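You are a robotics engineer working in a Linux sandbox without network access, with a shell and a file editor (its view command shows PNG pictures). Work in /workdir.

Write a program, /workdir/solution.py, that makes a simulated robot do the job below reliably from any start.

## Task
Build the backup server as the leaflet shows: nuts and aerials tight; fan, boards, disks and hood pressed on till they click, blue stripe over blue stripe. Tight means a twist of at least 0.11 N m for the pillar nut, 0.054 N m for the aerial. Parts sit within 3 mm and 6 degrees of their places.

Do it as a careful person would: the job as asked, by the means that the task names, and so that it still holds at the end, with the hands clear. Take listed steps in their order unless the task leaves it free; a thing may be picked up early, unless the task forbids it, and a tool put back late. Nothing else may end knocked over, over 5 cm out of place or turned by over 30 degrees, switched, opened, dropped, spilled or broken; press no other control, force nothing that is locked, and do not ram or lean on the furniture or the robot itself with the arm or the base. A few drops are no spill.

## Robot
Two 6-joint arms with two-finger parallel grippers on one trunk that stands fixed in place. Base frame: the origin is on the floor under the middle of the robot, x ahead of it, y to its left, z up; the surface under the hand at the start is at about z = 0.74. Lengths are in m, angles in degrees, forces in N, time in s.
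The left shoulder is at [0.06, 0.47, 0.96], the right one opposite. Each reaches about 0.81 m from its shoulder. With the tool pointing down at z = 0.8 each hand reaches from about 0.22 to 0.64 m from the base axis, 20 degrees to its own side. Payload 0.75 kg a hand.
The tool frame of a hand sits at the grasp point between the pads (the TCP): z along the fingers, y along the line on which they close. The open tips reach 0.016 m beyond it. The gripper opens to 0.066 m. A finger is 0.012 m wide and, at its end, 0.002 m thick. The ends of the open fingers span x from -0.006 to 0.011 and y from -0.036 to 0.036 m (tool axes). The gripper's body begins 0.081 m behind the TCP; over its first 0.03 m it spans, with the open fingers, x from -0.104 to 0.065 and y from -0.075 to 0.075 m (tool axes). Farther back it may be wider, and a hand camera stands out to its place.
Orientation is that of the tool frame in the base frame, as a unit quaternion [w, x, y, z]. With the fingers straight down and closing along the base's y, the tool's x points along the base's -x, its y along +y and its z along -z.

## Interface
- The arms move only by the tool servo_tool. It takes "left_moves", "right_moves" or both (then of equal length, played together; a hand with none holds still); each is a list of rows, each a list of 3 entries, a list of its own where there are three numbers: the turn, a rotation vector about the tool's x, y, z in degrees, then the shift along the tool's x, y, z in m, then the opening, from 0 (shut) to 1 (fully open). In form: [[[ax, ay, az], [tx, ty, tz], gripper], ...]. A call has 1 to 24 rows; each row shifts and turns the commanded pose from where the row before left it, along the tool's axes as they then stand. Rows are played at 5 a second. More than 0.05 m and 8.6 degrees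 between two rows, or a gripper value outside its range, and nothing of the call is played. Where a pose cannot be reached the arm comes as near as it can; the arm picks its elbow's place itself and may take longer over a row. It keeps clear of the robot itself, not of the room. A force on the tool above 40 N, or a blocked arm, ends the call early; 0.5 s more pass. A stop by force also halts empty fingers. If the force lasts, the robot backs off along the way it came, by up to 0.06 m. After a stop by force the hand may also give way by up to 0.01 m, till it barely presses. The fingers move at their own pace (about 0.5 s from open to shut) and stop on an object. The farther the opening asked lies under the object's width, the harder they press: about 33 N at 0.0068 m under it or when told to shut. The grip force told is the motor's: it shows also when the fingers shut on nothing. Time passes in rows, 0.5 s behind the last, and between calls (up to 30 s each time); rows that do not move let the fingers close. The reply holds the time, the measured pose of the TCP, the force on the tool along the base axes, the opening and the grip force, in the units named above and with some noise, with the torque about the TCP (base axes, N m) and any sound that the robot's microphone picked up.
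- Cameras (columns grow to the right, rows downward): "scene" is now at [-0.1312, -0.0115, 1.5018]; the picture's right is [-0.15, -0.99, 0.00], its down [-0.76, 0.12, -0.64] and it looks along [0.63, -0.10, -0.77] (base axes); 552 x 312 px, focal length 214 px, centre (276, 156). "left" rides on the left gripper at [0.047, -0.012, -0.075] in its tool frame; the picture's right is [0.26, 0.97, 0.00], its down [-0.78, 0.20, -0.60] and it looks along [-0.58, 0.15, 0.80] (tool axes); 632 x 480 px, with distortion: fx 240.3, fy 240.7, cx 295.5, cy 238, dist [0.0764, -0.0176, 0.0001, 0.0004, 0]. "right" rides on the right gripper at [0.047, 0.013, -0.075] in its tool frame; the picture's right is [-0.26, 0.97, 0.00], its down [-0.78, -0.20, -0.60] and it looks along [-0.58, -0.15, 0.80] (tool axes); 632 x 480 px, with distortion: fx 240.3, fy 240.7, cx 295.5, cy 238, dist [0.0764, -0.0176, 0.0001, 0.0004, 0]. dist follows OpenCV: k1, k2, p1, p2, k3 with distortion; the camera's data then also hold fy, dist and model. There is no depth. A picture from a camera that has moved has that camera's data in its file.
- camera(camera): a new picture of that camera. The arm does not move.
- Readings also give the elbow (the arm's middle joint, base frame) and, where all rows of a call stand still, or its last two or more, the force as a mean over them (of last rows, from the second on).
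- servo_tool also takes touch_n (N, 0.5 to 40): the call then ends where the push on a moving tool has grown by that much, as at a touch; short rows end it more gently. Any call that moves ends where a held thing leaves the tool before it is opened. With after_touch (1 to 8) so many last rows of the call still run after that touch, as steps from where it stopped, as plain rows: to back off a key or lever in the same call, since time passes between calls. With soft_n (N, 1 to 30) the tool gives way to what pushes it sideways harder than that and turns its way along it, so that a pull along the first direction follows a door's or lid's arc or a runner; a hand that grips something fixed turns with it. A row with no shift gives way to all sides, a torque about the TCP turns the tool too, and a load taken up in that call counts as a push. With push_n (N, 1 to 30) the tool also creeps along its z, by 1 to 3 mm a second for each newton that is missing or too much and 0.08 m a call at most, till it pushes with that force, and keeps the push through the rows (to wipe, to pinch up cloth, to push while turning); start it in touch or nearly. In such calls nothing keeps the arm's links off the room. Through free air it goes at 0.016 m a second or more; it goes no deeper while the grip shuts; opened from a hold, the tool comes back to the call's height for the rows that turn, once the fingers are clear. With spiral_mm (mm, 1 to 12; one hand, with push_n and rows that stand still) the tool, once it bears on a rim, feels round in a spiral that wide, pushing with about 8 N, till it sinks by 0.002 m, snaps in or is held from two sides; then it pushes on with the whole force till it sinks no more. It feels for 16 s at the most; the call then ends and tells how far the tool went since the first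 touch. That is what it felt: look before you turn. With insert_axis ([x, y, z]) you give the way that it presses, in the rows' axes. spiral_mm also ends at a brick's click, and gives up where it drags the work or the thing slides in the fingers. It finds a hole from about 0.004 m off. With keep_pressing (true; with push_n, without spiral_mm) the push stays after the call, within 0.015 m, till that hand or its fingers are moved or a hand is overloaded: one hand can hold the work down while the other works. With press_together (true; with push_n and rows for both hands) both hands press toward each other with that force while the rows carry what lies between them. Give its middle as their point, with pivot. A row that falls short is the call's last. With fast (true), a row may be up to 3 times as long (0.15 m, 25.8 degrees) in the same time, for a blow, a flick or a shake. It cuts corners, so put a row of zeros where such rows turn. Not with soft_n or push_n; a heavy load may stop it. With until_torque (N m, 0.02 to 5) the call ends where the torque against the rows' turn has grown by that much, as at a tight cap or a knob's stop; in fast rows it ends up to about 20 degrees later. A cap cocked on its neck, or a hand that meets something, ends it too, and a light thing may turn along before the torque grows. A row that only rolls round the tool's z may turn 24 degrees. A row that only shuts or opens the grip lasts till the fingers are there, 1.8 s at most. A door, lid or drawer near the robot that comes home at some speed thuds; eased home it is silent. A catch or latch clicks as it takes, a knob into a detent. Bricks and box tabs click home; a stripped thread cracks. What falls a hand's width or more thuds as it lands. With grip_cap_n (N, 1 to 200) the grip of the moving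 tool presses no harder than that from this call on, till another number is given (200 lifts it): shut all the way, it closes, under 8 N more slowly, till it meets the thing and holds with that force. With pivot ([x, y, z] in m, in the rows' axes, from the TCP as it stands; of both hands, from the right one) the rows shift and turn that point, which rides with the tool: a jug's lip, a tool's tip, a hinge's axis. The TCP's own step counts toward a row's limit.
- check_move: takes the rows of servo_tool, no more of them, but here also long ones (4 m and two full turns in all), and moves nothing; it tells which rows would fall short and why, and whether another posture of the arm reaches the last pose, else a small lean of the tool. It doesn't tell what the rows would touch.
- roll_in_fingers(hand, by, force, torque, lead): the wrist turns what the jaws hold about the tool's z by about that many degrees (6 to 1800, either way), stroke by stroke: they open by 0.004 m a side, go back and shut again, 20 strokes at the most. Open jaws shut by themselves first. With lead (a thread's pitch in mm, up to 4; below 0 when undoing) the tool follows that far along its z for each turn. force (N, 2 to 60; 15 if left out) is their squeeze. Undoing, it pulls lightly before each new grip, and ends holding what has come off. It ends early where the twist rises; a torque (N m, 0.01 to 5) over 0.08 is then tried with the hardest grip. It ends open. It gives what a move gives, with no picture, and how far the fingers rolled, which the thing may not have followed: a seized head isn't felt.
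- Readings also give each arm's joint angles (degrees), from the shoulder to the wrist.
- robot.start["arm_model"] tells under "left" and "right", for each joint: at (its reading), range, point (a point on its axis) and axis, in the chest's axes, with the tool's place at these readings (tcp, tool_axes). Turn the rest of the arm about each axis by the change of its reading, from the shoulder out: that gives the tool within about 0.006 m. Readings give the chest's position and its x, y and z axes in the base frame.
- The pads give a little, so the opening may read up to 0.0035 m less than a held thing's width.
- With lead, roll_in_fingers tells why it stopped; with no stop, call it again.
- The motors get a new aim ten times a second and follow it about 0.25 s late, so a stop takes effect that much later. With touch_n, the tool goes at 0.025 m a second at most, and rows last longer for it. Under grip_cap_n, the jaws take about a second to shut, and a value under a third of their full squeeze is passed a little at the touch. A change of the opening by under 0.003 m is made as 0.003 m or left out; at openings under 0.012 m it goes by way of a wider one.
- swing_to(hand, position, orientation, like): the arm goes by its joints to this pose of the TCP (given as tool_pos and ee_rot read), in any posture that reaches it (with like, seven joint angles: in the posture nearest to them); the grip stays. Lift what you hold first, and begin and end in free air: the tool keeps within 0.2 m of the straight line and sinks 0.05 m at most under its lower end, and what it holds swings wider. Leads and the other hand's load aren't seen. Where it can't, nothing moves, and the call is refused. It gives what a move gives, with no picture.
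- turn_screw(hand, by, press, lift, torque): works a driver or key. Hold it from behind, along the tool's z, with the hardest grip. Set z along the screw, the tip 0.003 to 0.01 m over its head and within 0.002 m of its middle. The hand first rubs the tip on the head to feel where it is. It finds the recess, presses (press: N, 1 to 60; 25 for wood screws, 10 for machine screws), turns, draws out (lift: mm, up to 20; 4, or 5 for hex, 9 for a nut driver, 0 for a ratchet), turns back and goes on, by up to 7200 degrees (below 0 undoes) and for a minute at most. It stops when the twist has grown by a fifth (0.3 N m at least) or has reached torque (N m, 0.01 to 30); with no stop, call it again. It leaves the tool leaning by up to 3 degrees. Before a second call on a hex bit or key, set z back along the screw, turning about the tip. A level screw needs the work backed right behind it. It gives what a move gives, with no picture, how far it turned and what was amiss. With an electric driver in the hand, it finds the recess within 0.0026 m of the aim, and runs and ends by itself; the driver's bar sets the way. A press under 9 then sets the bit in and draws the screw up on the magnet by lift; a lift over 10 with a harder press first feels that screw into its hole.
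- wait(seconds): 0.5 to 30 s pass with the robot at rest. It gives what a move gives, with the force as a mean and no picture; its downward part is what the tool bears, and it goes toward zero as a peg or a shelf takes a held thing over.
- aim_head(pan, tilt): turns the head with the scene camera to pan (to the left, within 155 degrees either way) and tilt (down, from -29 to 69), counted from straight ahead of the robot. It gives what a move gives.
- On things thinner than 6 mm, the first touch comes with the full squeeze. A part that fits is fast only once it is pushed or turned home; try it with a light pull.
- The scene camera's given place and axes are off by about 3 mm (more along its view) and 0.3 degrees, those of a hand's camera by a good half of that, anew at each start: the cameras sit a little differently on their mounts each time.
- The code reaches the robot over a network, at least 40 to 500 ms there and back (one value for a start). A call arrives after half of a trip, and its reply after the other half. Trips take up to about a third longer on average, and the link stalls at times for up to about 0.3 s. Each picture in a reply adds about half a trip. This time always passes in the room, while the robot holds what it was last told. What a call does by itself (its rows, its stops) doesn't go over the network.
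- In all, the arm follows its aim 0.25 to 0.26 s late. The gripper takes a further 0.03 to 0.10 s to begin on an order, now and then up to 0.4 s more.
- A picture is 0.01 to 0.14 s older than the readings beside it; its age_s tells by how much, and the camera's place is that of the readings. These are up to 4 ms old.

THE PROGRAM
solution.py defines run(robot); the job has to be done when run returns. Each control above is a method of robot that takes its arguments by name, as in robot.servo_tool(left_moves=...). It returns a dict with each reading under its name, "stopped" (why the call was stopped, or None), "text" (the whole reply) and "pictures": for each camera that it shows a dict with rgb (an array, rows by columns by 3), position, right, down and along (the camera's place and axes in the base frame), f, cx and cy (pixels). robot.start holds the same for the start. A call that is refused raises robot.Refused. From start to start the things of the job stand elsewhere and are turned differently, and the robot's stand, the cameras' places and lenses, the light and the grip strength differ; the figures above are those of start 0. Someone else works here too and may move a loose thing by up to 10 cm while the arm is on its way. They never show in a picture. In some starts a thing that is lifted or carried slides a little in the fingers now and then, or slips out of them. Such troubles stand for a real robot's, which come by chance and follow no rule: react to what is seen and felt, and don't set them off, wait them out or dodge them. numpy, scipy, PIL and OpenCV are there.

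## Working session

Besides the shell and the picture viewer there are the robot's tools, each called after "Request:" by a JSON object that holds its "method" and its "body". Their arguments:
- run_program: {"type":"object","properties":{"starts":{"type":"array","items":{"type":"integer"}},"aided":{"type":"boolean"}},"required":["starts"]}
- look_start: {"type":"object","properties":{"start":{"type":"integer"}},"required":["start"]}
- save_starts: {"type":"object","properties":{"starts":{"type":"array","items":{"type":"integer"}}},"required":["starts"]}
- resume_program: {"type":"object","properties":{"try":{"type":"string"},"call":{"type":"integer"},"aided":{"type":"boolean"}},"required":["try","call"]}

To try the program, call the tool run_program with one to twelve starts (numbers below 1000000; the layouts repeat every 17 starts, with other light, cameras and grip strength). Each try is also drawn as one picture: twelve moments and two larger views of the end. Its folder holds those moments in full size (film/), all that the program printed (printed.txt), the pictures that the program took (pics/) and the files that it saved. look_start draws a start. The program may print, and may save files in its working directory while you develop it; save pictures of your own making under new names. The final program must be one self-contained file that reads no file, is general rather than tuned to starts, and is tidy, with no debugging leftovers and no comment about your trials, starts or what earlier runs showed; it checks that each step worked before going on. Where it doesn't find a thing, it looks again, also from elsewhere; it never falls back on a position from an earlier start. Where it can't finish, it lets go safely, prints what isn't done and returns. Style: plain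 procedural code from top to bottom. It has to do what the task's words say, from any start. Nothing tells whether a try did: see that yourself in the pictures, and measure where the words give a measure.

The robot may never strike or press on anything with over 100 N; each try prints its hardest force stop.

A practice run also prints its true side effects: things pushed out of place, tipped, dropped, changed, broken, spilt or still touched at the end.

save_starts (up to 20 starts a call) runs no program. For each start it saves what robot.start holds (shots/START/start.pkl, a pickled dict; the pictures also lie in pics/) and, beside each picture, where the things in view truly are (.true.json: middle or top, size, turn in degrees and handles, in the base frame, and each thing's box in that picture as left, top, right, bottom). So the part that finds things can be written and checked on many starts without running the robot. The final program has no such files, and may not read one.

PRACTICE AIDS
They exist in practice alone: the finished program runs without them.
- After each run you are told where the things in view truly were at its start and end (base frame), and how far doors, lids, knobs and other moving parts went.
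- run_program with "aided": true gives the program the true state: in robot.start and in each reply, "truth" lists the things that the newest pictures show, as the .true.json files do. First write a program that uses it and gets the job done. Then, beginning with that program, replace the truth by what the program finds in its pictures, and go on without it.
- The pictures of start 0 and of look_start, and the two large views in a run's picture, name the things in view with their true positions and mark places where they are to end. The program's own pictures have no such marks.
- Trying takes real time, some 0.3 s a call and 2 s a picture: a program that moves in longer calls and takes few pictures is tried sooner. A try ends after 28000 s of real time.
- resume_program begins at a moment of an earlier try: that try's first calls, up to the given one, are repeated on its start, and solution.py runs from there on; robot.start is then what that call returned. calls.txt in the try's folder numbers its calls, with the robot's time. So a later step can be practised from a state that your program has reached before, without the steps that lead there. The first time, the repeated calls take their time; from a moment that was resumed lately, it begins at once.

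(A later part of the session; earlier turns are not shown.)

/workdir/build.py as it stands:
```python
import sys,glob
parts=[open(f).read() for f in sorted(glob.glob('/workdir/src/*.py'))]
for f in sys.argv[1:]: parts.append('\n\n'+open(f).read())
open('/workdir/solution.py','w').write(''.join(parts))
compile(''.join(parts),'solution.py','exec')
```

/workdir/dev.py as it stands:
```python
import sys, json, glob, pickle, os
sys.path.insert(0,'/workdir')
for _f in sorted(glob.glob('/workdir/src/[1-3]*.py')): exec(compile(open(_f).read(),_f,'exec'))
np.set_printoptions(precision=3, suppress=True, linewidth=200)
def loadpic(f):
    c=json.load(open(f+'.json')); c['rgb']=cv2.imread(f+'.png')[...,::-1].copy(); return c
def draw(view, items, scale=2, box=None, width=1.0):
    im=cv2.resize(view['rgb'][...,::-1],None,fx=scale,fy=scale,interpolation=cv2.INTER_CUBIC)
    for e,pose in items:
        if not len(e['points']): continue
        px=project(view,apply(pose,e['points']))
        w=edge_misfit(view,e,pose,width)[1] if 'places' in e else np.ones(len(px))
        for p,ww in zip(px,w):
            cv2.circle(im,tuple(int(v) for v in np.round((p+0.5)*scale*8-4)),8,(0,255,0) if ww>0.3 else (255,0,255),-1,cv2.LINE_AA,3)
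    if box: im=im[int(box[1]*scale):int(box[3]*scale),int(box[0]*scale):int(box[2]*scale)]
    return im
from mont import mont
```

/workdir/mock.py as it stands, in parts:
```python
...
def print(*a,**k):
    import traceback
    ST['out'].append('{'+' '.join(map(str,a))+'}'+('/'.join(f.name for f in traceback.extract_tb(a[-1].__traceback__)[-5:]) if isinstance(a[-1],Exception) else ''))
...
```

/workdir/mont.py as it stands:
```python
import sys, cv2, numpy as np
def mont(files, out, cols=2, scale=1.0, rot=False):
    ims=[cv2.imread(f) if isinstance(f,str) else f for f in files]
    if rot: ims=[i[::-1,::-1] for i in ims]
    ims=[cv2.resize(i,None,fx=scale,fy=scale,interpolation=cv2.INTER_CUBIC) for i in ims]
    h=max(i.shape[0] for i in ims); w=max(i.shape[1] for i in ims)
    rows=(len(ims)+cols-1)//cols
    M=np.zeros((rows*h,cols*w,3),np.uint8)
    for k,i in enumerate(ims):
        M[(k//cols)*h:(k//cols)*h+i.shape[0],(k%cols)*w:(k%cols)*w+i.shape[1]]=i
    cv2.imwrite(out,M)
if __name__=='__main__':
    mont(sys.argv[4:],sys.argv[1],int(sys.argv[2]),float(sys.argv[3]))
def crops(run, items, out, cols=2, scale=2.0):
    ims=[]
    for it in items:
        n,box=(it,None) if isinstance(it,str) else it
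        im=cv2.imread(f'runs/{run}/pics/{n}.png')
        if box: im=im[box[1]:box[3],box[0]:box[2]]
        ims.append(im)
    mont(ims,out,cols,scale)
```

View /workdir/v/a.png

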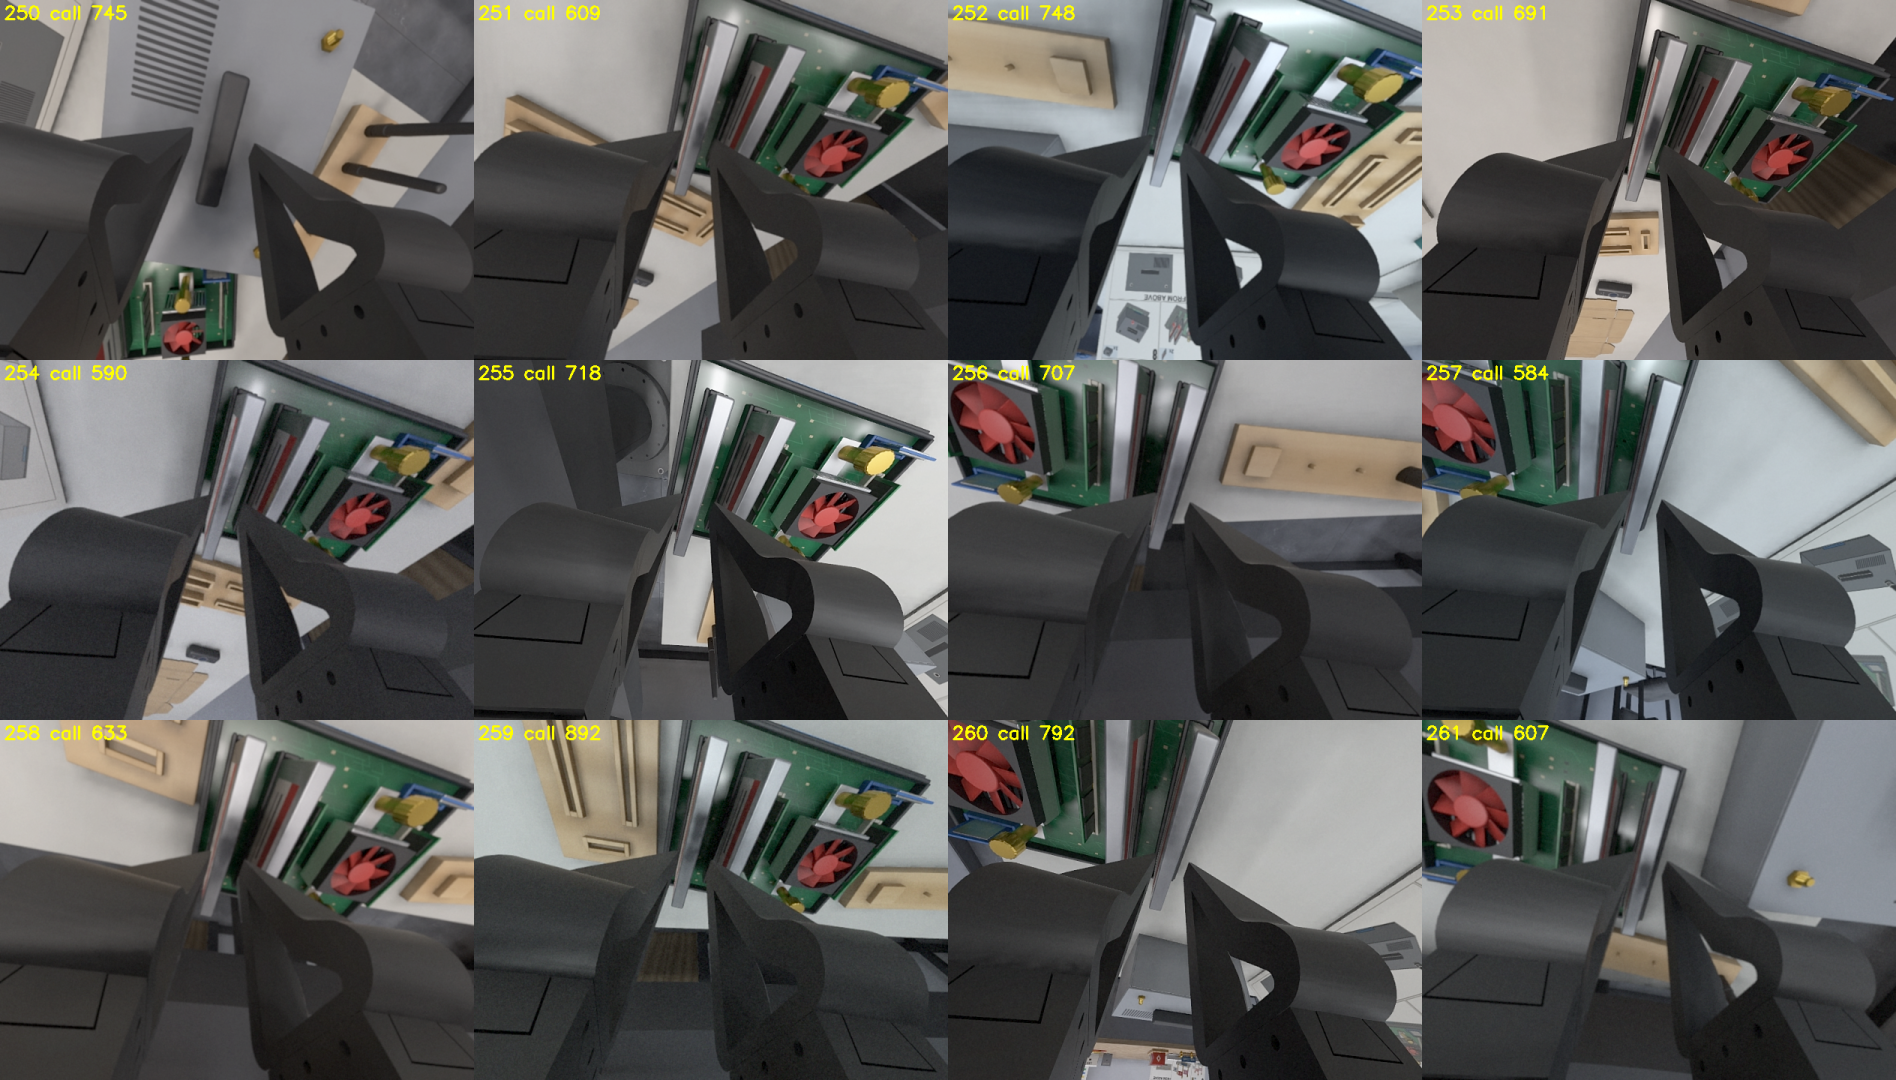

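```bash
cd /workdir && cmp solution.py clean_v2.py && grep -n "truth" exp/dev.py | head -8; cat shots/0/*.true.json 2>/dev/null | head -c 600; ls shots | head -3; sed -n '/^SEATS/,/^$/p' src/25_parts.py
```

```text
16:            if rep.get('truth') is not None and rep.get('pictures'): _TRUTH['now']=rep['truth']
29:def truth(name):
67:    log('EXAMINED',n,r,'%.0fs'%(time.time()-t),'evidence %.2f'%evidence(n,vs),'tilt %.0f'%(np.arccos(pose_of(n)[2,2])/DEG),truth(n)); return r
0
1
10
SEATS = {
    "processor": ("case", at(-33, 0, 17)),
    "heat sink": ("case", at(-33, 0, 22)),
    "nut 1": ("case", at(-33, -44, 26)),
    "nut 2": ("case", at(-33, 44, 26)),
    "fan": ("heat sink", at(0, 0, 22.3)),
    "wireless card": ("case", at(-68.05, -55, 12.4)),
    "memory 1": ("case", at(-79, 0, 12.4)),
    "memory 2": ("case", at(13, 0, 12.4)),
    "disk 1": ("case", at(45, 0, 12.4)),
    "disk 2": ("case", at(77, 0, 12.4)),
    "hood": ("case", at(0, 0, 10.4)),
    "aerial 1": ("hood", at(-75, 52, 88.9)),
    "aerial 2": ("hood", at(75, 52, 88.9)),
}
RODS = ("nut", "aerial")
EDGE_ON = ("wireless card", "memory", "disk", "case")
HOLDERS = ("card holder", "peg holder")
LARGE = ("case", "hood") + HOLDERS
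THINGS = ("case",) + HOLDERS + tuple(SEATS)
```

```bash
cd /workdir && sed -n 28,40p exp/dev.py; cat shots/0/pics/*scene*.true.json | head -c 700; cat > probe.py <<'EOF'
import numpy as np
def run(robot):
    seen={}
    for cam in ("left","right","scene"):
        for t in robot.camera(camera=cam).get("truth") or []:
            key=(t["name"],tuple(np.round(t.get("middle",[0,0,0]),2)))
            seen[key]=t
    things=list(seen.values())
    case=[t for t in things if t["name"]=="server case"][0]
    turn=[v for k,v in case.items() if k.startswith("turn")][0]
    a=np.radians(turn); R=np.array([[np.cos(a),np.sin(a)],[-np.sin(a),np.cos(a)]])
    out=[]
    for t in things:
        if t["name"] in ("processor","heat sink","pillar nut","cooling fan","memory module","wireless card","hard disk"):
            d=R@(np.array(t["middle"][:2])-case["middle"][:2])*1000
            out.append("%s (%.0f,%.0f,%.0f) %.0f"%(t["name"],d[0],d[1],t["middle"][2]*1000,([v for k,v in t.items() if k.startswith("turn")][0]-turn+180)%360-180))
    print("; ".join(sorted(out)))
EOF
```

```text
    pass; SESSION.update(dict(astray=set(),dim=set(),fast=set(),fell={},origins={},misses=[],clutter=[]),**s); SESSION.update(robot=Spy(robot),heard=""); _N[0]=c
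def truth(name):
    ts=[t for t in _TRUTH.get('now',[]) if KIND.get(t['name'])==kind_of(name)]
    if not ts or name not in NODES: return None
    c=apply(pose_of(name),(shape_of(name)['low']+shape_of(name)['high'])/2); t=min(ts,key=lambda t:norm(t['centre']-c))
    return 'true %s yaw %s tilt %s est-true %s'%(t['centre'],t['yaw'],t['tilt'],np.round((c-t['centre'])/MM,0))
_notice=notice; _take_view=take_view; _fit_thing=fit_thing; _LAST={}
def fit_thing(view,name,*a,**k):
    _LAST['fit']=f=_fit_thing(view,name,*a,**k); return f
def notice(view,name,*a,**k):
    r=_notice(view,name,*a,**k); f=_LAST['fit']
    if view.get('call')==_N[0] and not SESSION.get('quiet'):
        log('   see',name,bool(r),f and 'share %.2f n %d surprise %.1f %s'%(f['share'],len(f['edges']['points']),f['surprise'],np.round(np.r_[f['twist'][:3]/MM,f['twist'][3:]/DEG],1)))
{"time_s": 0.0, "things": [{"name": "server case", "centre": [0.513, -0.009, 0.757], "size": [0.197, 0.147, 0.033], "yaw": -96.0, "tilt": 0, "foot_top_z": [0.74, 0.773], "box": [231, 140, 276, 168]}, {"name": "processor", "centre": [0.313, -0.097, 0.764], "size": [0.038, 0.038, 0.005], "yaw": -91.0, "tilt": 0, "foot_top_z": [0.762, 0.767], "box": [275, 182, 285, 191]}, {"name": "heat sink", "centre": [0.309, 0.056, 0.753], "size": [0.046, 0.104, 0.026], "yaw": -94.0, "tilt": 0, "foot_top_z": [0.74, 0.766], "box": [236, 184, 248, 207]}, {"name": "pillar nut", "centre": [0.382, -0.076, 0.747], "size": [0.016, 0.016, 0.034], "yaw": 24.0, "tilt": 82, "foot_top_z": [0.734, 0.76]}, {"name": "pilla
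```

```bash
cd /workdir && cat > probe.py <<'EOF'
import numpy as np
def run(robot):
    seen={}
    for cam in ("left","right","scene"):
        for t in robot.camera(camera=cam).get("truth") or []:
            if "centre" in t: seen[(t["name"],tuple(np.round(t["centre"],2)))]=t
    things=list(seen.values())
    case=[t for t in things if t["name"]=="server case"][0]
    a=np.radians(case["yaw"]); R=np.array([[np.cos(a),np.sin(a)],[-np.sin(a),np.cos(a)]])
    out=[]
    for t in things:
        if t["name"] in ("processor","heat sink","pillar nut","cooling fan","memory module","wireless card","hard disk"):
            d=R@(np.array(t["centre"][:2])-case["centre"][:2])*1000
            out.append("%s (%.0f,%.0f,%.0f) yaw %.0f tilt %s"%(t["name"],d[0],d[1],t["centre"][2]*1000,(t["yaw"]-case["yaw"]+180)%360-180,t["tilt"]))
    print("; ".join(sorted(out)))
EOF
cp probe.py solution.py
```

```text
(no output)
```

Request:
{"method": "resume_program", "body": {"try": "runs/078_start252", "call": 748, "aided": true}}

```text
start 252: the program ran to its end; ended at 1440 s after 3 calls; force stops 0; side effects: none; picture: runs/079_start252/film.png
truly, at the start (base frame, m): server case middle [0.512, 0.005, 0.757], turned -101.0 degrees; processor middle [0.339, -0.114, 0.764], turned -96.0 degrees; heat sink middle [0.393, 0.302, 0.753], turned 91.0 degrees; pillar nut middle [0.385, 0.069, 0.747], turned 178.0 degrees; pillar nut middle [0.291, 0.157, 0.747], turned 172.0 degrees; cooling fan middle [0.368, 0.031, 0.746], turned -115.0 degrees; memory module middle [0.454, 0.213, 0.769], turned -91.0 degrees; memory module middle [0.453, 0.169, 0.769], turned -91.0 degrees; wireless card middle [0.391, 0.192, 0.77], turned -91.0 degrees; hard disk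 middle [0.571, 0.21, 0.789], turned -91.0 degrees; hard disk middle [0.57, 0.166, 0.789], turned -91.0 degrees; server hood middle [0.495, -0.243, 0.792], turned -5.0 degrees; aerial middle [0.326, -0.25, 0.796], turned -96.0 degrees; aerial middle [0.322, -0.295, 0.796], turned -96.0 degrees; peg holder middle [0.331, -0.2, 0.751], turned -96.0 degrees; slotted holder middle [0.503, 0.19, 0.754], turned -91.0 degrees
truly, at the end (base frame, m): server case middle [0.369, 0.041, 0.757], turned -105.0 degrees; heat sink middle [0.378, 0.073, 0.775], turned -105.0 degrees; pillar nut middle [0.42, 0.062, 0.783], turned 90.0 degrees; pillar nut middle [0.335, 0.085, 0.783], turned 77.0 degrees; cooling fan middle [0.378, 0.073, 0.79], turned -15.0 degrees; memory module middle [0.39, 0.117, 0.767], turned -105.0 degrees; memory module middle [0.365, 0.029, 0.767], turned -105.0 degrees; wireless card middle [0.334, 0.121, 0.768], turned -105.0 degrees; hard disk middle [0.357, -0.002, 0.787], turned -105.0 degrees; hard disk middle [0.348, -0.033, 0.787], turned -105.0 degrees; server hood middle [0.495, -0.243, 0.792], turned -5.0 degrees; aerial middle [0.326, -0.25, 0.796], turned -96.0 degrees; aerial middle [0.322, -0.295, 0.796], turned -96.0 degrees; peg holder middle [0.331, -0.2, 0.751], turned -96.0 degrees; slotted holder middle [0.503, 0.19, 0.754], turned -91.0 degrees; leaflet middle [0.768, 0.045, 0.873], turned -91.0 degrees
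truly, parts that move: brown pizza box left front ear turns from 90 (shut) to 0 (open) degrees: -0 at the start, -0 to -0 on the way, -0 at the end; brown pizza box inner wall turns from 90 (shut) to 0 (open) degrees: -0 at the start, -0 to -0 on the way, -0 at the end
cooling fan (-33,0,790) yaw 90 tilt 0; hard disk (45,-0,787) yaw 0 tilt 0; hard disk (77,-1,787) yaw 0 tilt 0; heat sink (-33,0,775) yaw 0 tilt 0; memory module (-79,1,767) yaw 0 tilt 0; memory module (13,-1,767) yaw 0 tilt 0; pillar nut (-33,44,783) yaw -165 tilt 0; pillar nut (-34,-44,783) yaw -178 tilt 0; processor (-33,0,760) yaw 0 tilt 0; wireless card (-68,-55,768) yaw 0 tilt 0
```

```bash
cd /workdir && cp clean_v2.py solution.py && cat drops.py && python3 drops.py 2>&1 | tail -60
```

```text
import re,glob,collections
picks=collections.Counter(); 
for f in sorted(glob.glob('runs/*/log.txt')):
    cur=None;k=0;last=None
    for l in open(f):
        m=re.match(r'\[(\d+)\] pick (\w+) ([a-z ]+?)( \d)? \[(.*?)\]',l)
        if m: cur=m.group(3); where=m.group(5); n0=m.group(1)
        if re.search(r'pick done',l): picks[cur]+=1; k+=1; nd=int(re.match(r'\[(\d+)',l).group(1))
        if 'left the tool' in l and cur:
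            n=int(re.match(r'\[(\d+)',l).group(1)); print(f[5:-8],cur,'pick no',k,'call',n,'+%d'%(n-nd),re.search(r'row \d+',l).group(0),where)
print(picks,sum(picks.values()))
048_start57 processor pick no 5 call 115 +1 row 5 224 -20 761 -94   0
050_start63 nut pick no 9 call 294 +1 row 6  271  111  740 -120    0
050_start63 aerial pick no 23 call 845 +17 row 9  316 -144  755  -55    0
054_start79 nut pick no 8 call 291 +3 row 6 226 209 744 -27  81
054_start80 disk pick no 14 call 536 +1 row 8 504 368 753 -78   0
057_start77 hood pick no 17 call 684 +3 row 6  473 -176  740  175    0
057_start87 processor pick no 5 call 144 +3 row 8 358 -26 761 -88   0
057_start88 hood pick no 18 call 764 +1 row 6  545 -183  740   -4    0
057_start89 nut pick no 6 call 170 +3 row 5 299  -5 740  90   0
058_start107 case pick no 3 call 95 +3 row 8 572 -22 740 -66   0
058_start108 nut pick no 3 call 93 +1 row 8 305  25 744 -98  81
058_start90 case pick no 3 call 100 +5 row 8 571 -20 740 -65   0
058_start90 processor pick no 5 call 179 +3 row 6  419 -109  761  -96    0
058_start96 hood pick no 16 call 620 +3 row 4  482 -187  740   -1    0
060_start132 nut pick no 2 call 63 +1 row 8 437  46 744 175  82
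060_start132 hood pick no 18 call 721 +1 row 8  520 -131  740    6    0
060_start134 hood pick no 15 call 836 +3 row 4  550 -192  740    5    0
060_start142 processor pick no 5 call 144 +3 row 18 224 -20 761 -94   0
063_start145 memory pick no 14 call 1168 +598 row 19 336 240 754 -97   0
063_start146 nut pick no 6 call 162 +3 row 5  205 -226  744  114   80
063_start147 nut pick no 9 call 345 +1 row 6 226 209 744 -28  80
063_start148 hood pick no 16 call 653 +1 row 6 473 -68 740   7   0
063_start153 processor pick no 6 call 177 +4 row 7 441 -79 740  45   0
064_start153 processor pick no 1 call 244 +1 row 3 363   4 760 -30  15
065_start141 nut pick no 1 call 388 +1 row 8 388   3 775   3 114
067_start157 heat sink pick no 5 call 132 +1 row 8 319 390 740   0   0
067_start157 heat sink pick no 6 call 173 +1 row 8  315  390  740 -179    0
068_start169 nut pick no 9 call 317 +1 row 5  260   99  740 -135    0
068_start171 heat sink pick no 1 call 51 +8 row 6 392  10 740  85   0
068_start171 disk pick no 16 call 683 +23 row 9 581 249 753 -95   0
068_start174 hood pick no 15 call 645 +1 row 8  541 -124  740    0    0
068_start175 case pick no 3 call 101 +5 row 9 571 -20 740 -65   0
068_start177 heat sink pick no 1 call 44 +4 row 16  339   58  740 -141    0
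068_start177 nut pick no 7 call 360 +1 row 8  413 -335  744  138   82
071_start178 nut pick no 5 call 243 +1 row 6 387 -70 747 -71  81
071_start183 heat sink pick no 1 call 42 +3 row 4  342  151  740 -159    0
072_start190 nut pick no 6 call 176 +3 row 5  383 -172  744  -89   82
072_start192 case pick no 3 call 94 +5 row 7 573 -21 740 -66   0
072_start195 nut pick no 10 call 506 +68 row 5 297  93 740 120   0
072_start196 hood pick no 16 call 631 +3 row 8  472 -179  740  175    0
072_start201 heat sink pick no 6 call 176 +3 row 4 393 306 740  92   0
073_start206 heat sink pick no 6 call 165 +1 row 8 358 246 740   0   0
073_start207 nut pick no 9 call 351 +1 row 3  386 -171  745 -156   82
073_start207 nut pick no 10 call 403 +4 row 19  389 -170  745 -166   84
073_start208 processor pick no 4 call 111 +3 row 18 297  19 740   0   0
073_start208 hood pick no 17 call 742 +3 row 5  542 -123  740    0    0
073_start211 nut pick no 8 call 329 +3 row 4  410 -337  744   85   81
073_start213 nut pick no 2 call 66 +3 row 5 361  24 744  97  82
076_start214 processor pick no 3 call 90 +3 row 14 234 -73 761 -81   0
076_start215 nut pick no 9 call 353 +3 row 5 226 207 745 -27  82
076_start218 nut pick no 8 call 301 +1 row 8 283 106 740  90   0
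076_start219 nut pick no 2 call 68 +4 row 24 333   7 744  70  81
076_start221 hood pick no 18 call 696 +1 row 6  461 -217  740   -2    0
076_start222 heat sink pick no 6 call 181 +1 row 8 321 269 740   0   0
077_start226 case pick no 3 call 96 +5 row 9 573 -23 740 -65   0
077_start226 case pick no 4 call 143 +5 row 6 571 -21 740 -37   0
077_start226 nut pick no 9 call 418 +119 row 2  372 -299  758  137   89
077_start233 processor pick no 4 call 118 +4 row 5 301  36 761 -86   0
077_start237 heat sink pick no 4 call 120 +1 row 7  284  186  740 -135    0
Counter({'nut': 724, 'aerial': 481, 'case': 358, 'heat sink': 306, 'disk': 301, 'memory': 286, 'fan': 266, 'processor': 232, 'hood': 158, 'wireless card': 145, 'peg holder': 7}) 3264
```

```bash
cd /workdir && python3 build.py exp/dev.py exp/fitlog.py
```

```text
(no output)
```

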